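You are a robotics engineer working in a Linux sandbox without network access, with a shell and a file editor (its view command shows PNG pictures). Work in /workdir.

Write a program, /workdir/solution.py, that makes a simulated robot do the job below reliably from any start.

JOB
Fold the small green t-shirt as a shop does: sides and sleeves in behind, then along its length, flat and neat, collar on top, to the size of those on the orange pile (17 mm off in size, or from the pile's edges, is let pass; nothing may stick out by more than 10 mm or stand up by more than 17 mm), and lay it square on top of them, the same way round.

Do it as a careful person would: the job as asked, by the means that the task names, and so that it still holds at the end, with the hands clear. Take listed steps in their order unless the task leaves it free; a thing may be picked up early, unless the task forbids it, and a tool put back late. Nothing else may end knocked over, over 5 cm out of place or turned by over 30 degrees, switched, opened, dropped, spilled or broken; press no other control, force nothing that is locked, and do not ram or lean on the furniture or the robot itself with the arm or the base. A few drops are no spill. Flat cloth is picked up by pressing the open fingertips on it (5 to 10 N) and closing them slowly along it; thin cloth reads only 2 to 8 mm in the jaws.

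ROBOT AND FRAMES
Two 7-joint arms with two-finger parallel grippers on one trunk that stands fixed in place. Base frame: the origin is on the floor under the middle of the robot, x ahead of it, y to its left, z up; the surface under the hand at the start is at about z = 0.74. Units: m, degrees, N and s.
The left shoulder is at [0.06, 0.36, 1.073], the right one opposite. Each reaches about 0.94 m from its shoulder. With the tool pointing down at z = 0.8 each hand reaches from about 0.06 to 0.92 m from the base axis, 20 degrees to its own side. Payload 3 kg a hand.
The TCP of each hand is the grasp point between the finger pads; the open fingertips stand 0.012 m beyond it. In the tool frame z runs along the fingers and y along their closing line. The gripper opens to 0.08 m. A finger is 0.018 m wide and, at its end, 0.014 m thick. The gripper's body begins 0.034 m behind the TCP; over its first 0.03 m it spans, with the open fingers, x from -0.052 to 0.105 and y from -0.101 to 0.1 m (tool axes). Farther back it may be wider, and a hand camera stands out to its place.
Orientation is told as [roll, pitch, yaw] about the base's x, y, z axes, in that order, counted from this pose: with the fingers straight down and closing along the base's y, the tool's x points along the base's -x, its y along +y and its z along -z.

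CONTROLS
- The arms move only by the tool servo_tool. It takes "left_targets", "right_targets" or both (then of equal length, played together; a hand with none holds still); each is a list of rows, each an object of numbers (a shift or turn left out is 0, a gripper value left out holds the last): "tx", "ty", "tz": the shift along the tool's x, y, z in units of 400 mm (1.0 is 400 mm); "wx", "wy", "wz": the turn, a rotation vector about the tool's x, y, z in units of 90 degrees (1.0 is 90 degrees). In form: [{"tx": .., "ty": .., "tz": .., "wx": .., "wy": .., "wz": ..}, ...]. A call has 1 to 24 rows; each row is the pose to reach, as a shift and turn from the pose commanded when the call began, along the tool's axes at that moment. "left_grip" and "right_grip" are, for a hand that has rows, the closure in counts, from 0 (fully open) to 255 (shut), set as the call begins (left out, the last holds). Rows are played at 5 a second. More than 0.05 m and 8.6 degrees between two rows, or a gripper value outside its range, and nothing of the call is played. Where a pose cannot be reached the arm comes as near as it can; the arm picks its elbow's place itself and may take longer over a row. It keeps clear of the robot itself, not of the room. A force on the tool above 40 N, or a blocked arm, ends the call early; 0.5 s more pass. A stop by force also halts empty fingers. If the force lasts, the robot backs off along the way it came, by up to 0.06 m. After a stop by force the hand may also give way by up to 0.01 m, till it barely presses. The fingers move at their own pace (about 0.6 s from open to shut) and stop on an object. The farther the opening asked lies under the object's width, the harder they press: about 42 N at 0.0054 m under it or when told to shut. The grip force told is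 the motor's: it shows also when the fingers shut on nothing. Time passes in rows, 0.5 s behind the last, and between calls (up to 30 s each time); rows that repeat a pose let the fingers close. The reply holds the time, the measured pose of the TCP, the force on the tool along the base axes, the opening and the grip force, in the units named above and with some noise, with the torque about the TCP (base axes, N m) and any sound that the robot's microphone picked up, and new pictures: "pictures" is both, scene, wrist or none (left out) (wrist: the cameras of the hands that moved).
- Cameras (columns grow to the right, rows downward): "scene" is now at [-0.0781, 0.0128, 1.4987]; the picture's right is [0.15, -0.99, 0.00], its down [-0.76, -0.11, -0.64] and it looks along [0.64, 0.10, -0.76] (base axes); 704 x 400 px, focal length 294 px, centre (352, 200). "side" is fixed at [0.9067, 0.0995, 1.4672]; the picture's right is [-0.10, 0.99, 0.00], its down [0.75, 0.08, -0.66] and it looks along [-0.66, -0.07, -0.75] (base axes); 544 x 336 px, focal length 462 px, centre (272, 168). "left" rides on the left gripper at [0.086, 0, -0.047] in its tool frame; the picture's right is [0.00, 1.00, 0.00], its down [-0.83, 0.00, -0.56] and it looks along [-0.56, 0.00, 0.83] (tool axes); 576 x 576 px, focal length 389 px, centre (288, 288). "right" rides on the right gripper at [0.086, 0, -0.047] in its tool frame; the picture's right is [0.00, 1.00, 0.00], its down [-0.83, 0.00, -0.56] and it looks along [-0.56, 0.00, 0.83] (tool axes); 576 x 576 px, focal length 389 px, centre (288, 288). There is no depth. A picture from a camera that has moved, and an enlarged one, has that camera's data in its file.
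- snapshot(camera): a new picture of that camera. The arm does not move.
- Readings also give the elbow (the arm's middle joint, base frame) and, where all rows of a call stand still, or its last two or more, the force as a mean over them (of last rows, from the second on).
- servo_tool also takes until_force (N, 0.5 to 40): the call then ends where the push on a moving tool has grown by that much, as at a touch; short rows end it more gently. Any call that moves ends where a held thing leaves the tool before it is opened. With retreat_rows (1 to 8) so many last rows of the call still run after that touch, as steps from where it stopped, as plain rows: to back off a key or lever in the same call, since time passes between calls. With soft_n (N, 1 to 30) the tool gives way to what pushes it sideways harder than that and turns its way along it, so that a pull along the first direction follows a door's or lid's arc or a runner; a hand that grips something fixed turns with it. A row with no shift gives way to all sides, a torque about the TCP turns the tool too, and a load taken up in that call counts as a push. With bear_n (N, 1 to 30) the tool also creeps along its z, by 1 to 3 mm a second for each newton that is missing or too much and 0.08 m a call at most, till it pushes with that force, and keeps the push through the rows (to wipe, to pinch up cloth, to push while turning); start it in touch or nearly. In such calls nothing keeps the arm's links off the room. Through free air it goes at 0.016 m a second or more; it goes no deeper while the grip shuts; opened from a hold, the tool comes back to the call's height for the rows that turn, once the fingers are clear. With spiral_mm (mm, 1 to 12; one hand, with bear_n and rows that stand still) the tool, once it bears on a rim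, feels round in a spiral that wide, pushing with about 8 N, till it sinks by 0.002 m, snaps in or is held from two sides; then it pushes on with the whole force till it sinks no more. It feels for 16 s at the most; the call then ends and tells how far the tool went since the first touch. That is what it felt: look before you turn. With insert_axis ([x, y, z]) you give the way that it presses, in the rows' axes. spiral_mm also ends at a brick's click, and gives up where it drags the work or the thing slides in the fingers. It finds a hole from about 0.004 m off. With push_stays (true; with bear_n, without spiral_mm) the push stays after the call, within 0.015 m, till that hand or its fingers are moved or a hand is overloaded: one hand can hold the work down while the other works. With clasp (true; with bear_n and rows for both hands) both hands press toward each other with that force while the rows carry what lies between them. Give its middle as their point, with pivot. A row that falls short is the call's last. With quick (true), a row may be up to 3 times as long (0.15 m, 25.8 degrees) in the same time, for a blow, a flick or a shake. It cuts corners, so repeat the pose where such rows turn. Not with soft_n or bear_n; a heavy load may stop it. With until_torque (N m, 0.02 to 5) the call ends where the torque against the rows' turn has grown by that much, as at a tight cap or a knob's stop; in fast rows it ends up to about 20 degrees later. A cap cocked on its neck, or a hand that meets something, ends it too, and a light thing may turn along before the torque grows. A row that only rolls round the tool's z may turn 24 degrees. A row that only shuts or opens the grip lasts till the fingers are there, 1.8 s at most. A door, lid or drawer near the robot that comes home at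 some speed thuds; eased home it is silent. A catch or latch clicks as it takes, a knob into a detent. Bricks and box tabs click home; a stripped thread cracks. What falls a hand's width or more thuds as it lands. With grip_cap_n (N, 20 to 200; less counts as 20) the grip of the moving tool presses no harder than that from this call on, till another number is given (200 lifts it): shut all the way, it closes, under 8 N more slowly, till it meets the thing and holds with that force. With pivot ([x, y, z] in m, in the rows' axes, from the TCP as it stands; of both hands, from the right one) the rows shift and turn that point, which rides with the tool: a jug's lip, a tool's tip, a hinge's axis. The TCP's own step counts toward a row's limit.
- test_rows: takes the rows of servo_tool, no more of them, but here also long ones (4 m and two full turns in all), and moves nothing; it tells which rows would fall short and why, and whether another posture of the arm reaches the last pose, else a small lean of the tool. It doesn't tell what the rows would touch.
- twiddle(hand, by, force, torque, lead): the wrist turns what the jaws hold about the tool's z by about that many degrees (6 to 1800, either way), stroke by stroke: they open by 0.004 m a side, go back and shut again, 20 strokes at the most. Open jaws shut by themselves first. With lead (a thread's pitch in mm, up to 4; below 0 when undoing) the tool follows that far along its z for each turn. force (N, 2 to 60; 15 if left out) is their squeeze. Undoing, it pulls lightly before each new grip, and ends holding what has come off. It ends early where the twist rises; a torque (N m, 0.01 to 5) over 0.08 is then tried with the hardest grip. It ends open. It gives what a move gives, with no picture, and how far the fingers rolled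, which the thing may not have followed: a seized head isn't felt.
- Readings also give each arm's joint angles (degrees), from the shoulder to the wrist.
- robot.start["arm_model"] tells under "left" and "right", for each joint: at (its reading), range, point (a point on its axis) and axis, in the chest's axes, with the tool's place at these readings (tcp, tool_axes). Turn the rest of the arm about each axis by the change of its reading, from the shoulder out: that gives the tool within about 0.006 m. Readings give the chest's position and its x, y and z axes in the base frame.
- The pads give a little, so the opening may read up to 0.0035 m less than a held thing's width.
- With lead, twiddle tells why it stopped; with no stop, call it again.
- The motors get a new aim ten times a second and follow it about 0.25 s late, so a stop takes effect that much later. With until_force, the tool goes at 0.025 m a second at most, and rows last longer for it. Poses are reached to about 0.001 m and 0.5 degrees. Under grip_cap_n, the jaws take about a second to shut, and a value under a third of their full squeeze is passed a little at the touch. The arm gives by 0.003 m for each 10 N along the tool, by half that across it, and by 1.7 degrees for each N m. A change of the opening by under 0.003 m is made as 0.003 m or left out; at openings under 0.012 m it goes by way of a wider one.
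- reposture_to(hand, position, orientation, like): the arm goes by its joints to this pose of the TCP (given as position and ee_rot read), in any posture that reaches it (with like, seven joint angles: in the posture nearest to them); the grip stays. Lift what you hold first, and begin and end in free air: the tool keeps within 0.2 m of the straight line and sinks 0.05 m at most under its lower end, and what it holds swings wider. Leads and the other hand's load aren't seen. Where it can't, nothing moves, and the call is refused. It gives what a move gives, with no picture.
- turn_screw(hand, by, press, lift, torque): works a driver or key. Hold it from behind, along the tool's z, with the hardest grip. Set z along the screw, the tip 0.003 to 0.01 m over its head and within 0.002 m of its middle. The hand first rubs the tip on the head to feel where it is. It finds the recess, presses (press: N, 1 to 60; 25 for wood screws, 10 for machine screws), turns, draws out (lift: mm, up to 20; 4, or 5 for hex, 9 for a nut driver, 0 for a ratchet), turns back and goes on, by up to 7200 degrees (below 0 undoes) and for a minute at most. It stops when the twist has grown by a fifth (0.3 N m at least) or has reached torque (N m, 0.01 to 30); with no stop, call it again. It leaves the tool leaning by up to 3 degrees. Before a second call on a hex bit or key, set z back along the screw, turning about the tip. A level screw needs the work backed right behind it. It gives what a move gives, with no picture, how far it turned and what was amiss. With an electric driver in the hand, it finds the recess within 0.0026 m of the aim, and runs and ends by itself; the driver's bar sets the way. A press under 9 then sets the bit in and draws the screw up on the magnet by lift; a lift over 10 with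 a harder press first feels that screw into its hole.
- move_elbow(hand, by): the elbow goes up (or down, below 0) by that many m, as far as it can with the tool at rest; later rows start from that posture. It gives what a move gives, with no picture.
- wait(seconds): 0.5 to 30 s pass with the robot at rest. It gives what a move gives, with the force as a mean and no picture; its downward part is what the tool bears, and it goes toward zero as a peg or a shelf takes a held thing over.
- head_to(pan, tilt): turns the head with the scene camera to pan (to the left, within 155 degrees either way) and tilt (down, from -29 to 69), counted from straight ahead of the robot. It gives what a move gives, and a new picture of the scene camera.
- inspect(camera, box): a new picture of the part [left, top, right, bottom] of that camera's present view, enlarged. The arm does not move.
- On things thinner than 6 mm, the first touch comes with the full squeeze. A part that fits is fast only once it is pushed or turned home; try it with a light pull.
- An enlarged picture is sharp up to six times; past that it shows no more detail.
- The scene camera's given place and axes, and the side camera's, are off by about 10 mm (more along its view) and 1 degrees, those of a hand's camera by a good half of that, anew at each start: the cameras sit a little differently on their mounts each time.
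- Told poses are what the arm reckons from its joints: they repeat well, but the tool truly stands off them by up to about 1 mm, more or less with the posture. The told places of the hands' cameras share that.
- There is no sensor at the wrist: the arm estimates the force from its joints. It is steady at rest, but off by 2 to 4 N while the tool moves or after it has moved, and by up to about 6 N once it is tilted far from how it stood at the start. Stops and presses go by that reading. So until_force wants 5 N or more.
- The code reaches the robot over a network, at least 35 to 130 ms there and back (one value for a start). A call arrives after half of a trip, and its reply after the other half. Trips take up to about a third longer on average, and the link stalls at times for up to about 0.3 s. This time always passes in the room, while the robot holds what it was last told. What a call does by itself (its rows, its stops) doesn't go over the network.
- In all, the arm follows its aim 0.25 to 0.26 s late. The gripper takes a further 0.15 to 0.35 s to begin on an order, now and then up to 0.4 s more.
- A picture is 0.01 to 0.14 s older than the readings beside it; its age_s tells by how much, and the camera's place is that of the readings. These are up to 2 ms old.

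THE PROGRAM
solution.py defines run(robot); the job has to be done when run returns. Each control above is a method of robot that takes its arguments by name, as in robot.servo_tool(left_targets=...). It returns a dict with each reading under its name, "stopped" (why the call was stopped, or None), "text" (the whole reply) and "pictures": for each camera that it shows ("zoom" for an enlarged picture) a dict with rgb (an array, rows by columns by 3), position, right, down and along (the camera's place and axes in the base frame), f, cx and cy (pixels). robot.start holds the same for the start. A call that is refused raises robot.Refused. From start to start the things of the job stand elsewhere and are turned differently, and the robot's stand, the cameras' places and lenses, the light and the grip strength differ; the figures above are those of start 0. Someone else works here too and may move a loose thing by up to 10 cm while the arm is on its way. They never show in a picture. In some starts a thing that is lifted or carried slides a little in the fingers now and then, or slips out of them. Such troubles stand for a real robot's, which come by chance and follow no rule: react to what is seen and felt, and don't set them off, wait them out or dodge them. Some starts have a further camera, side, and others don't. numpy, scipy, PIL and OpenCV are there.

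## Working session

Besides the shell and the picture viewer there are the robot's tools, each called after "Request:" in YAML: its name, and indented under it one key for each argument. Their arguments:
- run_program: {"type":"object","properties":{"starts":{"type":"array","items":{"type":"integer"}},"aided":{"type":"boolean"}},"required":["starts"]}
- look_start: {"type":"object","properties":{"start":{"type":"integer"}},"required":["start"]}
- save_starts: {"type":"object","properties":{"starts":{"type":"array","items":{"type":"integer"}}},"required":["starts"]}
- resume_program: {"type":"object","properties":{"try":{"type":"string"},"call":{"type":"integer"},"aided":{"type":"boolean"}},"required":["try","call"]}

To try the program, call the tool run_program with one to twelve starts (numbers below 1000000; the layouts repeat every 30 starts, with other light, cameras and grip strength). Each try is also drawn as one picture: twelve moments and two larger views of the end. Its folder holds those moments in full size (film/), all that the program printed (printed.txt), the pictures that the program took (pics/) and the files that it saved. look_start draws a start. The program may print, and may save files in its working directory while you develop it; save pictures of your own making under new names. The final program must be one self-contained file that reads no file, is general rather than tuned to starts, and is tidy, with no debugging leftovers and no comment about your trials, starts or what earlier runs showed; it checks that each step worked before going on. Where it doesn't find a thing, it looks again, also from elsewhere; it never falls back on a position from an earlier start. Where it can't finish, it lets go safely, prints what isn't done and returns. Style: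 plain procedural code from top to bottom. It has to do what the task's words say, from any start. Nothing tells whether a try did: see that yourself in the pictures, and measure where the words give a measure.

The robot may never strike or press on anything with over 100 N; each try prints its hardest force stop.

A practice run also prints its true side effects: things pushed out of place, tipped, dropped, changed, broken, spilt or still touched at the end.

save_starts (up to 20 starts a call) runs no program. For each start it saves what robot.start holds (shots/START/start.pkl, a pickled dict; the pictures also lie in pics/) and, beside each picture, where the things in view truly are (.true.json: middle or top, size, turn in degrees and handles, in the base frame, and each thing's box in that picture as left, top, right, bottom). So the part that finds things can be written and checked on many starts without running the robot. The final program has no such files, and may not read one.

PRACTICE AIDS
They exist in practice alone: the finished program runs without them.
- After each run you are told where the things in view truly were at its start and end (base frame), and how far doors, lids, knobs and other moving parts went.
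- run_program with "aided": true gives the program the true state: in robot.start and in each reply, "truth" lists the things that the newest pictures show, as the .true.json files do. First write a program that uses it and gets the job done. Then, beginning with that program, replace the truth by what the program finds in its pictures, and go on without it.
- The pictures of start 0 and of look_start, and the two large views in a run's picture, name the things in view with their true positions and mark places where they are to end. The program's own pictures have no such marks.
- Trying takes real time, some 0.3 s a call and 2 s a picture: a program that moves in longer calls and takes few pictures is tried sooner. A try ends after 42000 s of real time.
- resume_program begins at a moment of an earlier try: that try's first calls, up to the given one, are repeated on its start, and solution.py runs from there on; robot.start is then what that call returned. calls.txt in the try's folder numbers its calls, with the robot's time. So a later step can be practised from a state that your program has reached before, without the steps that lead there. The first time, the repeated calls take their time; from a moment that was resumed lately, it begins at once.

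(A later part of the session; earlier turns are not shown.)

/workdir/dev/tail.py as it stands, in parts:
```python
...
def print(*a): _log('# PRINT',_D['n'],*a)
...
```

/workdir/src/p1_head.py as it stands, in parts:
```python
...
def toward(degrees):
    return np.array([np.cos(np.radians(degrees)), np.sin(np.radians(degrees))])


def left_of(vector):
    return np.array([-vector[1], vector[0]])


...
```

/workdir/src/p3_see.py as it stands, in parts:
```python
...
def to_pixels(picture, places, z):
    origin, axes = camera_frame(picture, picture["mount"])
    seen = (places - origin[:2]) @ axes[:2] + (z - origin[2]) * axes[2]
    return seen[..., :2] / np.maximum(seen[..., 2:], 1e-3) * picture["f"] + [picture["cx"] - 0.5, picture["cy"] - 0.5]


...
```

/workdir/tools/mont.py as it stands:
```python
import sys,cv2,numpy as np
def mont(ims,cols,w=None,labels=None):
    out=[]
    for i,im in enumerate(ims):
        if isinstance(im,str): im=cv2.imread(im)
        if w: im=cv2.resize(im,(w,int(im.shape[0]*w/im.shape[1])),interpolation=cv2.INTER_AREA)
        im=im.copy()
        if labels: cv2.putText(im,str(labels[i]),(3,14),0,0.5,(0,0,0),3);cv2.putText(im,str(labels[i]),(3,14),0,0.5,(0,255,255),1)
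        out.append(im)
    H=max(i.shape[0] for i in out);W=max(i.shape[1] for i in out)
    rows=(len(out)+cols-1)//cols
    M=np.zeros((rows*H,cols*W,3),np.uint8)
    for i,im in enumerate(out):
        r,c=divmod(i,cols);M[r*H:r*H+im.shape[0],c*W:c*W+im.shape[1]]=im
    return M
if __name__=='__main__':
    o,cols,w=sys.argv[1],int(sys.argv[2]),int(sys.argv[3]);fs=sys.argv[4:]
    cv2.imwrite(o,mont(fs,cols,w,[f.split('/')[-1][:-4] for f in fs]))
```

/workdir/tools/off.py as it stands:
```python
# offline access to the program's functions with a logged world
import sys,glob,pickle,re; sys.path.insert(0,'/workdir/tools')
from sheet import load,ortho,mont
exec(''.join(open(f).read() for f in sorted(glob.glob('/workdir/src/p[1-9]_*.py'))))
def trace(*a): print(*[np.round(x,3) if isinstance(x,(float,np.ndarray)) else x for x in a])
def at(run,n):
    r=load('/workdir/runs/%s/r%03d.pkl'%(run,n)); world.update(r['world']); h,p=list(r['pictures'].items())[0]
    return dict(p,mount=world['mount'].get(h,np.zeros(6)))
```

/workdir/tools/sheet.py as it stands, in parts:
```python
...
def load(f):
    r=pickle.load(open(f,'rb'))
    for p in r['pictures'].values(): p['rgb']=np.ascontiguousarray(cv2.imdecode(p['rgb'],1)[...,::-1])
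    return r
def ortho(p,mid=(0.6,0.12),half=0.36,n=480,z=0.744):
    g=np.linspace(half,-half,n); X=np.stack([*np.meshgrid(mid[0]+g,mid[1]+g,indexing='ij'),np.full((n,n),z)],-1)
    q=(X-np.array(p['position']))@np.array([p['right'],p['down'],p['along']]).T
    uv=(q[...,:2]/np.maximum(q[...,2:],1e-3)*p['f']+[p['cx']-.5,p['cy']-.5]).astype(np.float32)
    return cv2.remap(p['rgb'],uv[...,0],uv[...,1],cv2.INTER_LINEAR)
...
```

```bash
cd /workdir && python tools/laid.py /tmp/l.png '020_*' 320 6 strip,first,last,laid; python tools/res.py '020_*'
```

```text
60) 152:189x183 z44 | 164:191x183 z43 | 168:191x183 z43 | LAID 179:211x186 z35 [[-113, -90], [90, -106], [105, 86], [-114, 91]]
61) 
62) 159:199x177 z50 | 171:198x176 z45 | 191:198x176 z45 | LAID 202:216x179 z37 [[-109, -94], [108, -85], [94, 97], [-123, 81]]
64) 
66) 173:190x177 z44 | 181:190x181 z42 | 198:190x181 z42
71) 
76) 160:202x169 z49 | 172:202x169 z48 | 184:202x169 z48 | LAID 199:207x185 z35 [[-104, -86], [107, -90], [101, 106], [-104, 88]]
79) 173:191x184 z42 | 185:188x184 z39 | 197:188x184 z39 | LAID 208:205x187 z36 [[-113, -87], [94, -100], [94, 89], [-110, 98]]
83) 
86) 145:205x163 z43 | 157:205x164 z41 | 169:205x164 z41 | LAID 180:209x174 z35 [[-105, -89], [103, -83], [102, 85], [-108, 92]]
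```

View /tmp/l.png

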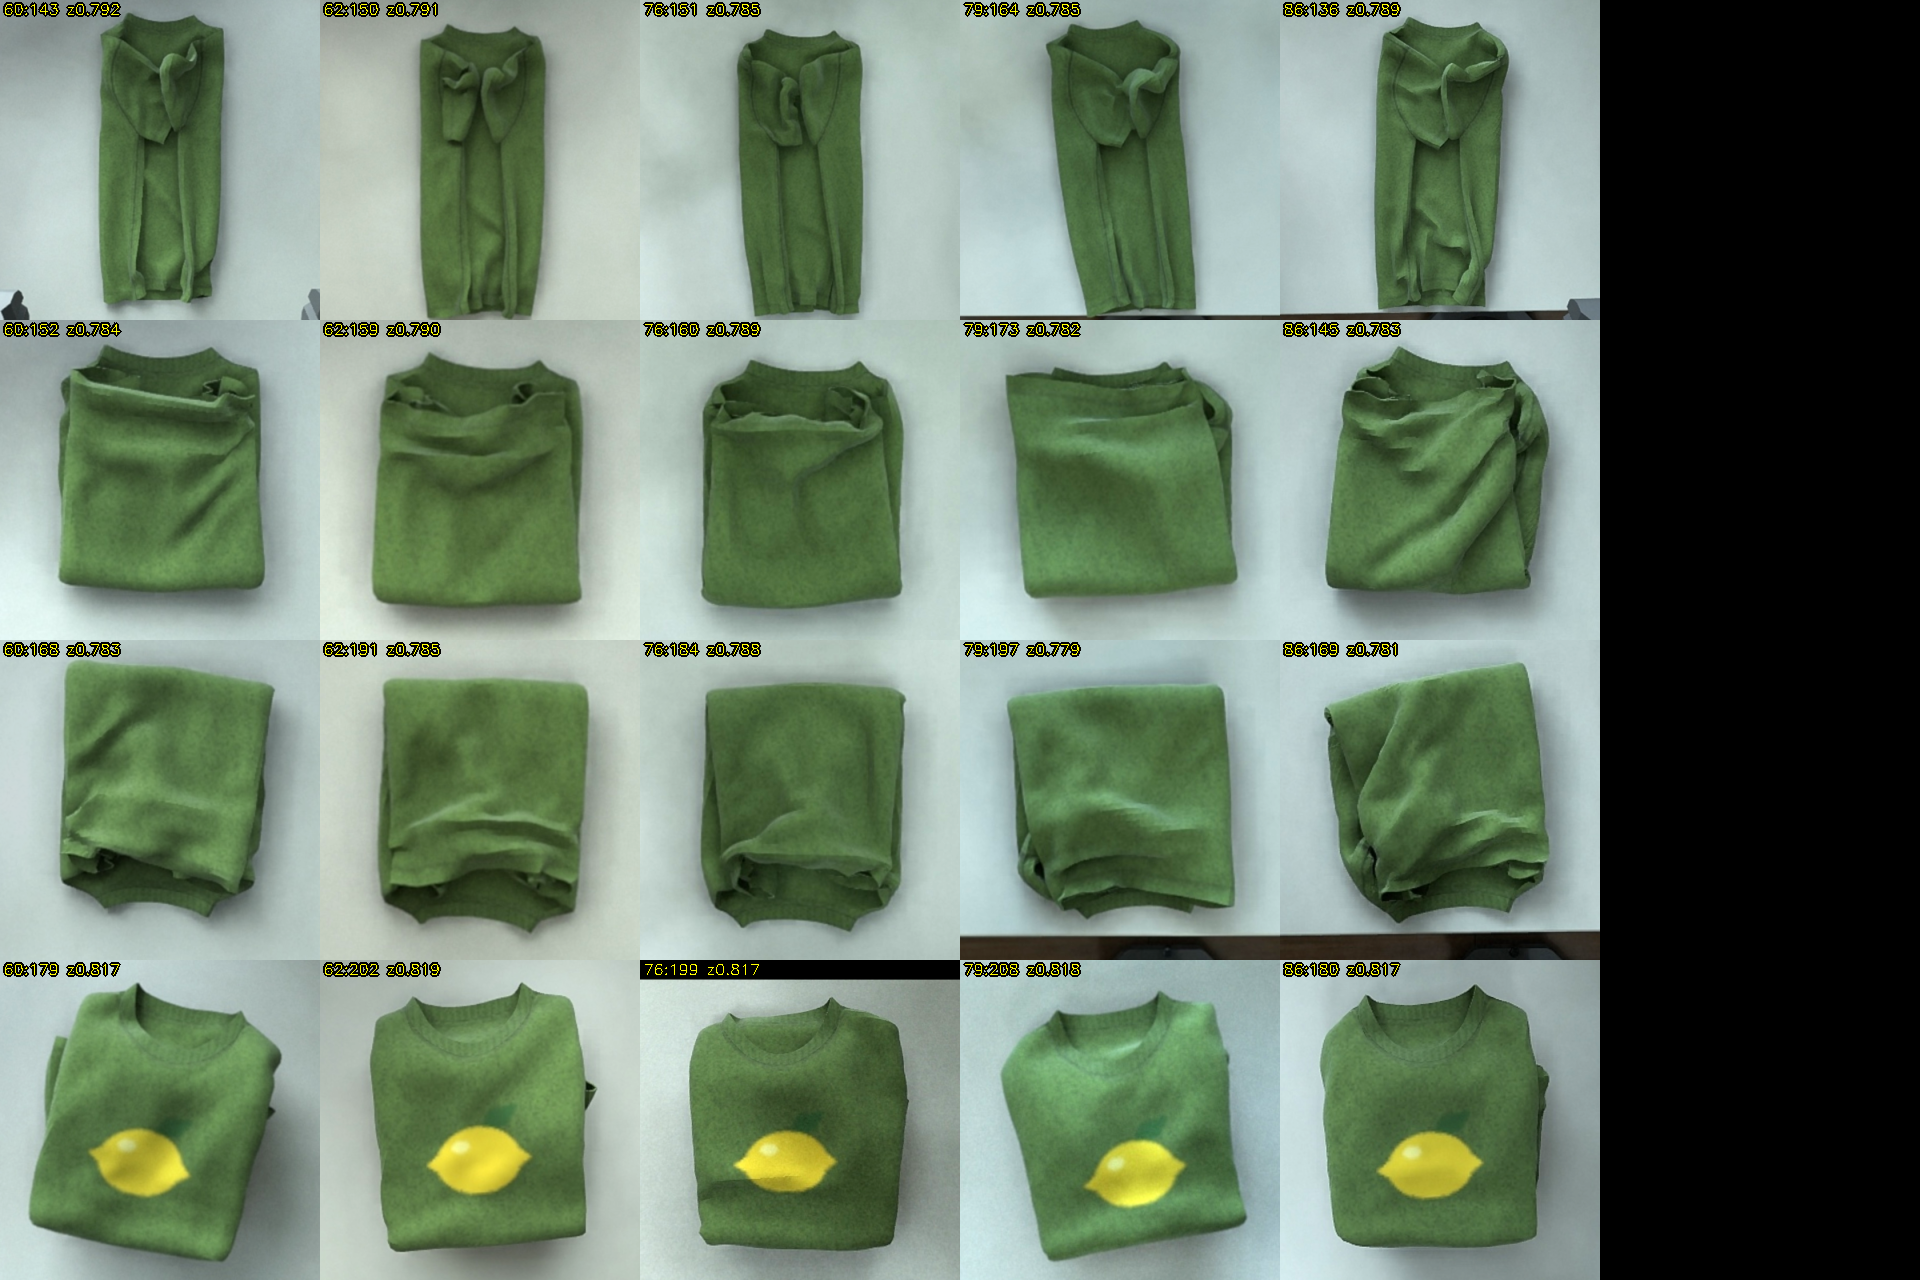

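```bash
cd /workdir && cat > tools/flats.py <<'EOF'
# flats.py out pat width cols kind: close top views of the collar half at the looks before the side folds
import sys;sys.path.insert(0,'/workdir/tools')
from sheet import *
out,pat=sys.argv[1],sys.argv[2]; w=int(sys.argv[3]); cols=int(sys.argv[4]); sides=(sys.argv[5] if len(sys.argv)>5 else '1').split(',')
al=[]
for d in sorted(sum([glob.glob('/workdir/runs/'+q) for q in pat.split(',')],[]),key=lambda s:int(re.findall(r'start(\d+)',s)[0])):
    log=open(d+'/log.txt').read()
    for s in sides:
        ev=[int(a) for a in re.findall(r'^# (\d+) fold %s '%s,log,re.M)]
        if not ev: continue
        n=ev[-1]; r=load(d+'/r%03d.pkl'%n); p=list(r['pictures'].values())[0]
        t=[t for t in r.get('truth') or [] if 'green' in t['name']]
        mid=t[0]['centre'][:2] if t else (0.6,0.08)
        im=ortho(p,mid,0.26,700,z=0.745)[...,::-1]; im=np.clip(im*(200/max(np.percentile(im,85),50)),0,255).astype(np.uint8)
        al.append((im,d.split('start')[1]+':%d'%n+(' z%.3f'%t[0]['top_z'] if t else '')))
cv2.imwrite(out,mont([a for a,b in al],cols,w,[b for a,b in al]))
EOF
python tools/flats.py /tmp/l.png '020_*' 470 4 1,-1
```

```text
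(no output)
```

View /tmp/l.png

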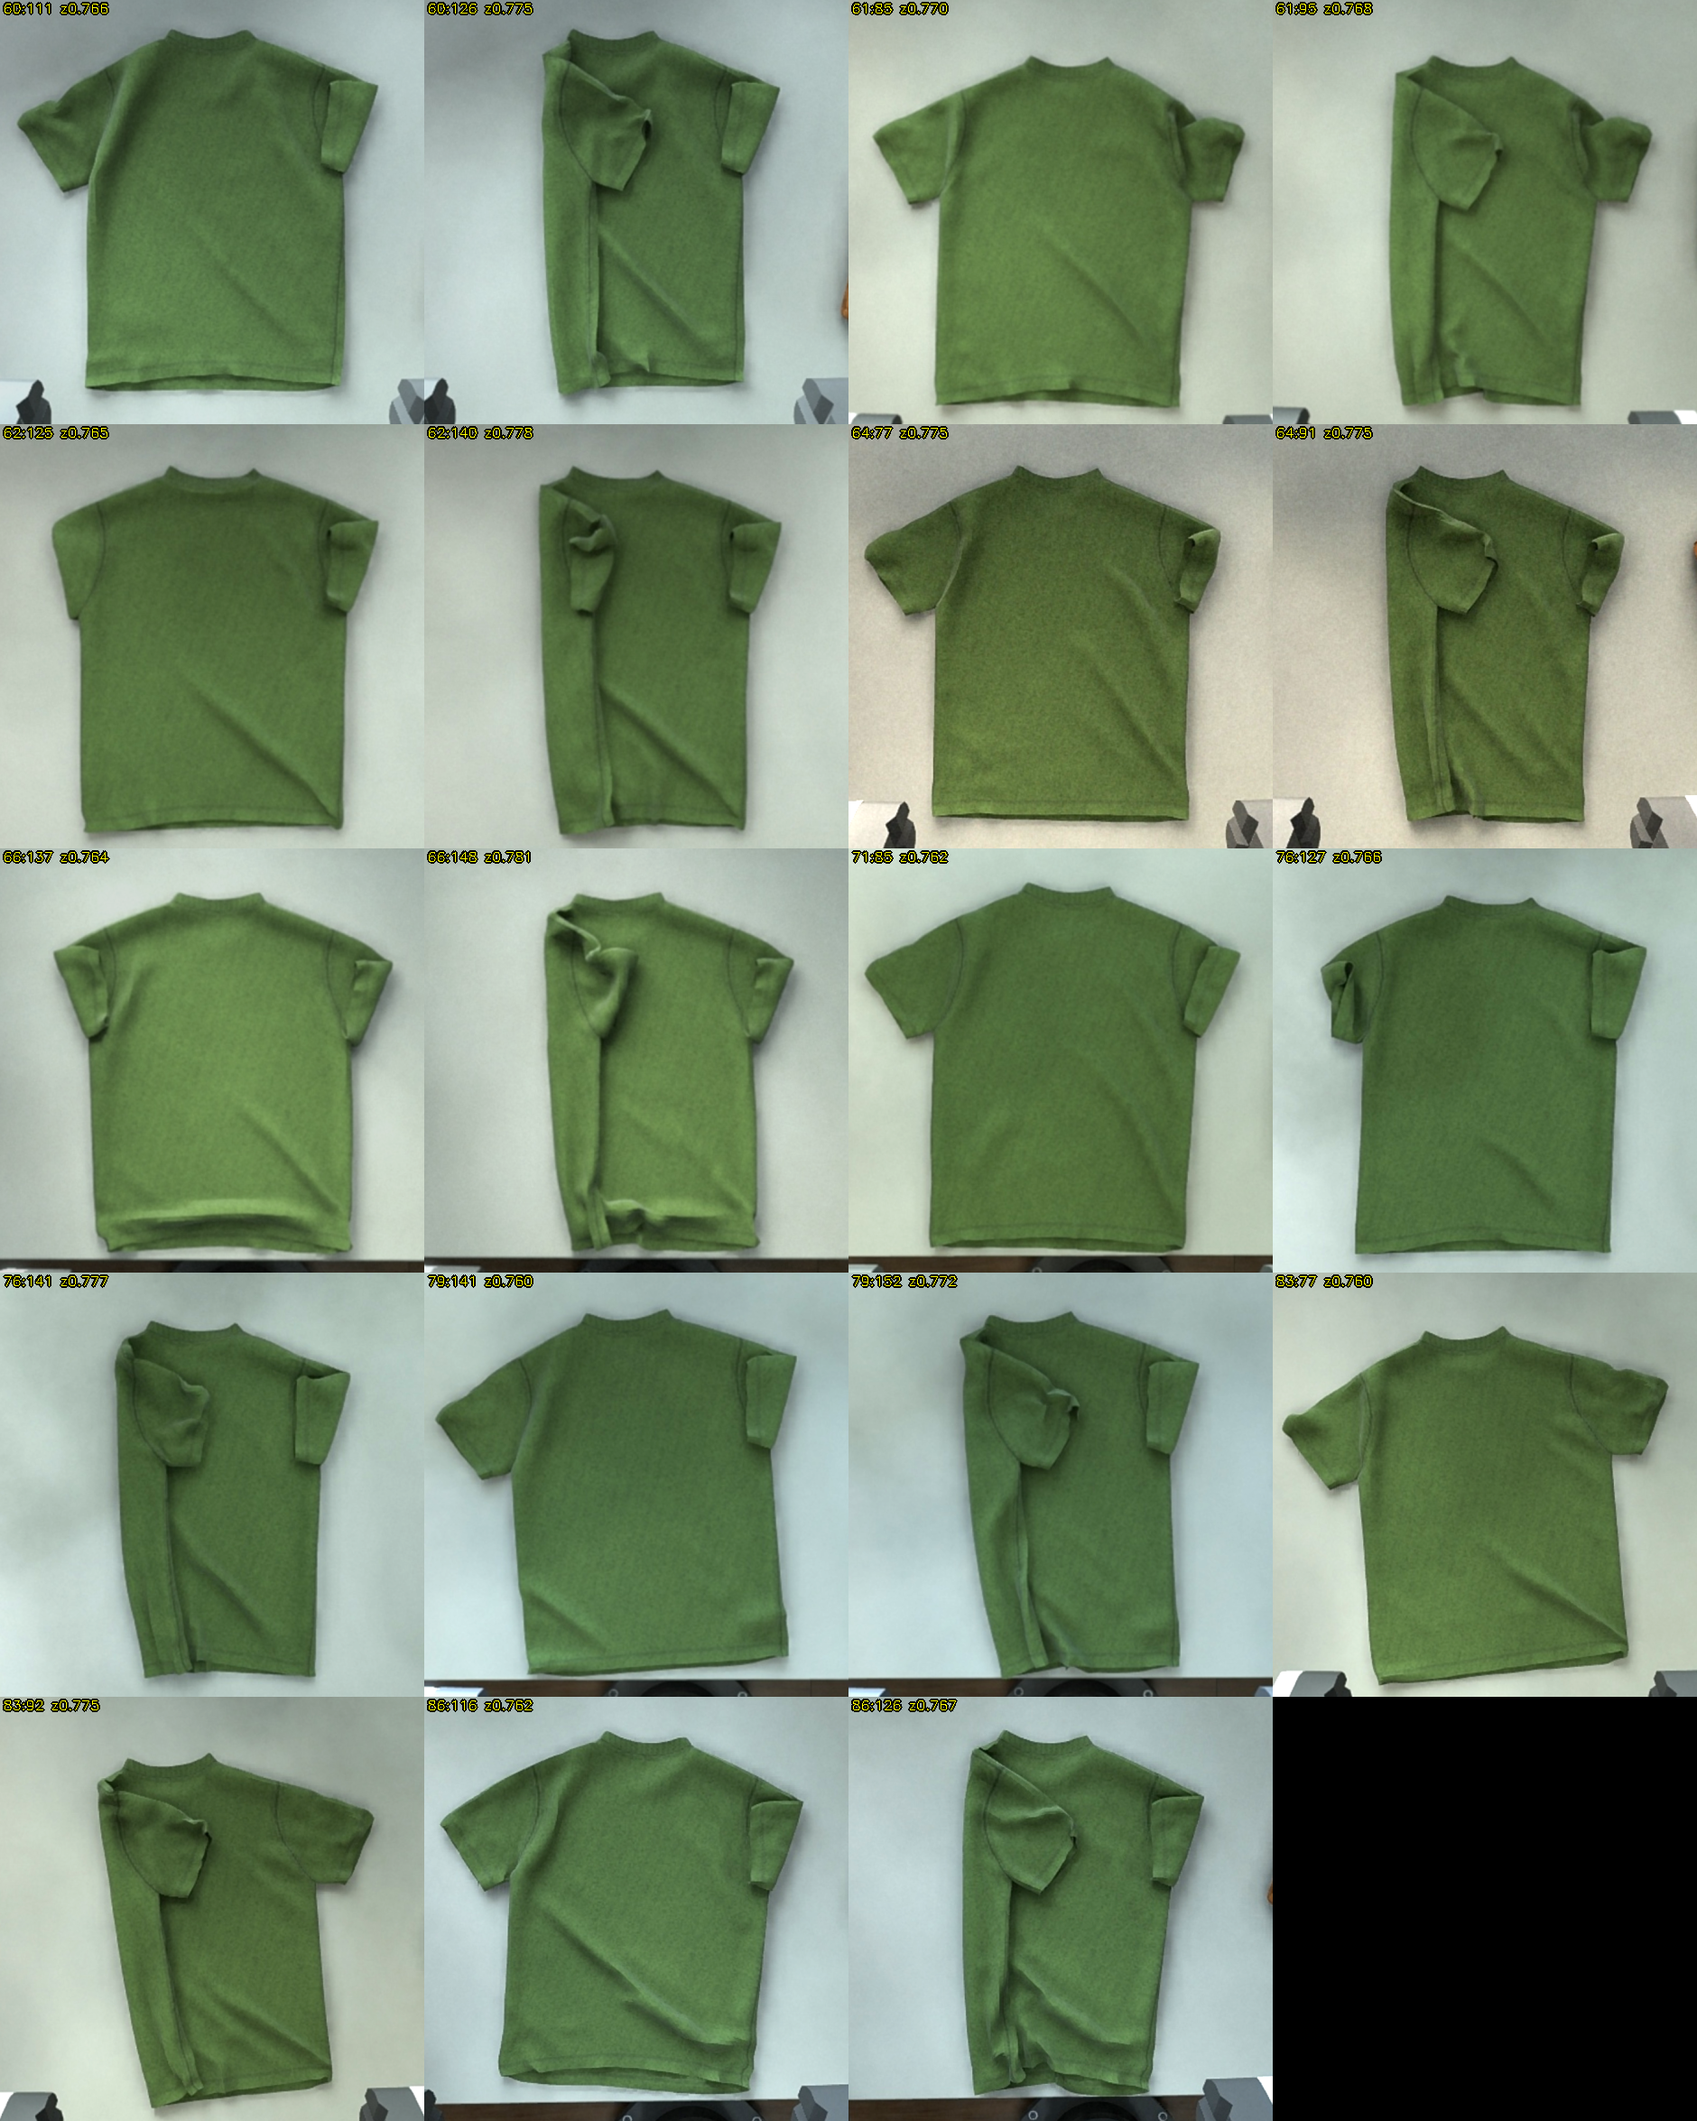

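```bash
cd /workdir && ls runs/020_start76 | head -30 | tr '\n' ' '; python - <<'EOF'
import sys;sys.path.insert(0,'tools')
from sheet import *
r=load('runs/020_start76/r199.pkl')
for t in r['truth']: print(t)
EOF
cat runs/020_start76/printed.txt | tail -20; ls runs/020_start76/film
```

```text
calls.txt film film.png log.txt pics printed.txt r002.pkl r004.pkl r006.pkl r008.pkl r010.pkl r012.pkl r014.pkl r016.pkl r018.pkl r020.pkl r022.pkl r024.pkl r026.pkl r028.pkl r030.pkl r032.pkl r034.pkl r036.pkl r038.pkl r046.pkl r059.pkl r061.pkl r063.pkl r073.pkl {'name': 'small green t-shirt', 'centre': [0.501, -0.346, 0.795], 'corners': [[0.404, -0.258, 0.799], [0.401, -0.432, 0.797], [0.611, -0.44, 0.79], [0.609, -0.244, 0.77]], 'top_z': 0.817, 'own_corners': [[0.568, -0.283, 0.791], [0.554, -0.41, 0.787], [0.569, -0.348, 0.799], [0.569, -0.317, 0.798]], 'lies_open': 0.32, 'neck': [0.628, -0.329, 0.773]}
{'name': 'folded orange t-shirt', 'centre': [0.506, -0.348, 0.771], 'size': [0.189, 0.229, 0.021], 'yaw': -91.0, 'tilt': 0, 'foot_top_z': [0.761, 0.782]}
{'name': 'folded orange t-shirt', 'centre': [0.516, -0.349, 0.75], 'size': [0.189, 0.229, 0.021], 'yaw': -91.0, 'tilt': 0, 'foot_top_z': [0.738, 0.762]}
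00_0s.png
01_24s.png
02_48s.png
03_67s.png
04_91s.png
05_118s.png
06_156s.png
07_200s.png
08_251s.png
09_296s.png
10_372s.png
11_464s.png
```

```bash
cd /workdir && cat tools/sheet.py | head -60; grep -h "^# [0-9]* pile" runs/020_start76/log.txt runs/020_start60/log.txt runs/020_start62/log.txt | head -20
```

```text
# sheet.py out run cols width [cams] [from] [to]: top views (ortho) for snapshots, scene crops otherwise
import sys,glob,pickle,cv2,numpy as np,re
sys.path.insert(0,'/workdir/tools')
from mont import mont
def load(f):
    r=pickle.load(open(f,'rb'))
    for p in r['pictures'].values(): p['rgb']=np.ascontiguousarray(cv2.imdecode(p['rgb'],1)[...,::-1])
    return r
def ortho(p,mid=(0.6,0.12),half=0.36,n=480,z=0.744):
    g=np.linspace(half,-half,n); X=np.stack([*np.meshgrid(mid[0]+g,mid[1]+g,indexing='ij'),np.full((n,n),z)],-1)
    q=(X-np.array(p['position']))@np.array([p['right'],p['down'],p['along']]).T
    uv=(q[...,:2]/np.maximum(q[...,2:],1e-3)*p['f']+[p['cx']-.5,p['cy']-.5]).astype(np.float32)
    return cv2.remap(p['rgb'],uv[...,0],uv[...,1],cv2.INTER_LINEAR)
if __name__=='__main__':
    out,pat,cols,w,kinds=sys.argv[1],sys.argv[2],int(sys.argv[3]),int(sys.argv[4]),sys.argv[5]
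    sl=eval('slice(%s)'%sys.argv[6]) if len(sys.argv)>6 else slice(None)
    ims=[];lab=[]
    for d in sorted(sum([glob.glob('/workdir/runs/'+q) for q in pat.split(',')],[]),key=lambda s:int(re.findall(r'start(\d+)',s)[0])):
        row=[]
        for f in sorted(glob.glob(d+'/r[0-9]*.pkl')):
            r=load(f)
            for c,p in r['pictures'].items():
                snap='left_position' not in r
                if c in('left','right') and snap and 't' in kinds: im=ortho(p)
                elif c=='scene' and 's' in kinds: im=cv2.resize(p['rgb'][:,152:552],(480,480))
                elif c in('left','right') and not snap and 'w' in kinds: im=p['rgb']
                elif c in('left','right') and snap and 'r' in kinds: im=p['rgb']
                elif c=='zoom' and 'z' in kinds: im=p['rgb']
                else: continue
                row.append((im[...,::-1],d.split('start')[1]+':'+f[-7:-4]+c[0]))
        row=row[sl]
        while len(row)%cols and len(row)>1: row.append((np.zeros((8,8,3),np.uint8),''))
        ims+=[a for a,b in row];lab+=[b for a,b in row]
    cv2.imwrite(out,mont(ims,cols,w,lab))
# 32 pile [0.4904,-0.4664] 162.4 [0.219,0.1862] [0.0276,0.0209,0.0136,0.0181] False
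# 34 pile [0.4858,-0.4692] -17.48 [0.2182,0.18] [0.0111,0.0199,0.0161,0.0151] True
# 174 pile [0.4861,-0.4688] -17.49 [0.2189,0.1796] [0.0116,0.0201,0.0166,0.0153] True
# 176 pile [0.4863,-0.4709] -17.61 [0.2165,0.1808] [0.0105,0.0187,0.0186,0.0164] True
# 182 pile [0.5019,-0.347] 0. [0.2177,0.18] [0.0143,0.0194,0.0189,0.0177] True
# 201 pile [0.5116,-0.3497] 4.479 [0.2563,0.2214] [0.0198,0.0265,0.0286,0.0277] True
# 203 pile [0.5111,-0.3524] 5.067 [0.2625,0.2236] [0.0192,0.0217,0.0265,0.0264] False
# 209 pile [0.5167,-0.4124] -1.012 [0.2562,0.222] [0.0281,0.0288,0.0276,0.0207] True
# 211 pile [0.5156,-0.4146] -0.9396 [0.262,0.2231] [0.0214,0.0262,0.0264,0.0186] False
# 217 pile [0.5053,-0.473] -6.43 [0.2561,0.2213] [0.0268,0.0283,0.0281,0.0201] True
# 219 pile [0.5229,-0.4737] -95.29 [0.2294,0.2255] [0.0192,0.035,0.0308,0.0026] False
# 225 pile [0.4807,-0.471] -3.867 [0.2569,0.2213] [0.0266,0.0292,0.0278,0.0197] True
# 32 pile [0.5366,-0.3079] -9.841 [0.2238,0.1822] [0.012,0.0233,0.0176,0.0151] True
# 166 pile [0.5333,-0.3071] -9.813 [0.2208,0.1824] [0.0127,0.0204,0.0169,0.0149] True
# 32 pile [0.5992,-0.3998] -32.38 [0.222,0.1859] [0.0124,0.0189,0.0166,0.0171] True
# 173 pile [0.5995,-0.4002] -32.14 [0.223,0.1842] [0.0117,0.0196,0.0178,0.0156] True
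# 175 pile [0.6,-0.399] -32.03 [0.2224,0.1872] [0.0119,0.0192,0.0187,0.0166] False
# 181 pile [0.6473,-0.2548] -6.353 [0.2227,0.1835] [0.0127,0.02,0.0179,0.0147] True
# 183 pile [0.6479,-0.2545] -6.521 [0.222,0.1876] [0.0127,0.0193,0.0184,0.0162] False
# 189 pile [0.6479,-0.1926] 2.579 [0.2232,0.1831] [0.0143,0.0135,0.0211,0.0177] True
```

```bash
cd /workdir && cat > /tmp/o.py <<'EOF'
exec(open('tools/off.py').read())
ims=[]
for run,n in(('020_start76',182),('020_start60',166),('020_start62',181)):
    p=at(run,n); r=load('/workdir/runs/%s/r%03d.pkl'%(run,n))
    im=cv2.resize(p['rgb'][...,::-1],None,fx=3,fy=3,interpolation=cv2.INTER_CUBIC)
    for t in r['truth']:
        if 'orange' in t['name']:
            print(t); w=toward(t['yaw']+90); c=np.array(t['centre'][:2])
            q=c+np.array([[1,1],[1,-1],[-1,-1],[-1,1]])*np.array([t['size'][1],t['size'][0]])/2@np.array([w,left_of(w)])
            px=(to_pixels(p,q,t['centre'][2])+.5)*3
            cv2.polylines(im,[px.astype(np.int32)],True,(255,0,0) if t['centre'][2]>0.76 else (0,160,0),1)
    m=px.mean(0).astype(int); ims.append(im[max(0,m[1]-330):m[1]+330,max(0,m[0]-320):m[0]+320])
cv2.imwrite('/tmp/l.png',np.hstack([cv2.resize(i,(640,660)) for i in ims]))
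EOF
python /tmp/o.py
```

```text
{'name': 'folded orange t-shirt', 'centre': [0.506, -0.348, 0.771], 'size': [0.189, 0.229, 0.021], 'yaw': -91.0, 'tilt': 0, 'foot_top_z': [0.761, 0.782]}
{'name': 'folded orange t-shirt', 'centre': [0.516, -0.349, 0.75], 'size': [0.189, 0.229, 0.021], 'yaw': -91.0, 'tilt': 0, 'foot_top_z': [0.738, 0.762]}
{'name': 'folded orange t-shirt', 'centre': [0.535, -0.307, 0.771], 'size': [0.189, 0.229, 0.021], 'yaw': -101.0, 'tilt': 0, 'foot_top_z': [0.761, 0.782]}
{'name': 'folded orange t-shirt', 'centre': [0.545, -0.309, 0.75], 'size': [0.189, 0.229, 0.021], 'yaw': -103.0, 'tilt': 0, 'foot_top_z': [0.738, 0.762]}
{'name': 'folded orange t-shirt', 'centre': [0.651, -0.256, 0.771], 'size': [0.189, 0.229, 0.021], 'yaw': -97.0, 'tilt': 0, 'foot_top_z': [0.761, 0.782]}
{'name': 'folded orange t-shirt', 'centre': [0.659, -0.264, 0.75], 'size': [0.189, 0.229, 0.021], 'yaw': -97.0, 'tilt': 0, 'foot_top_z': [0.738, 0.762]}
```

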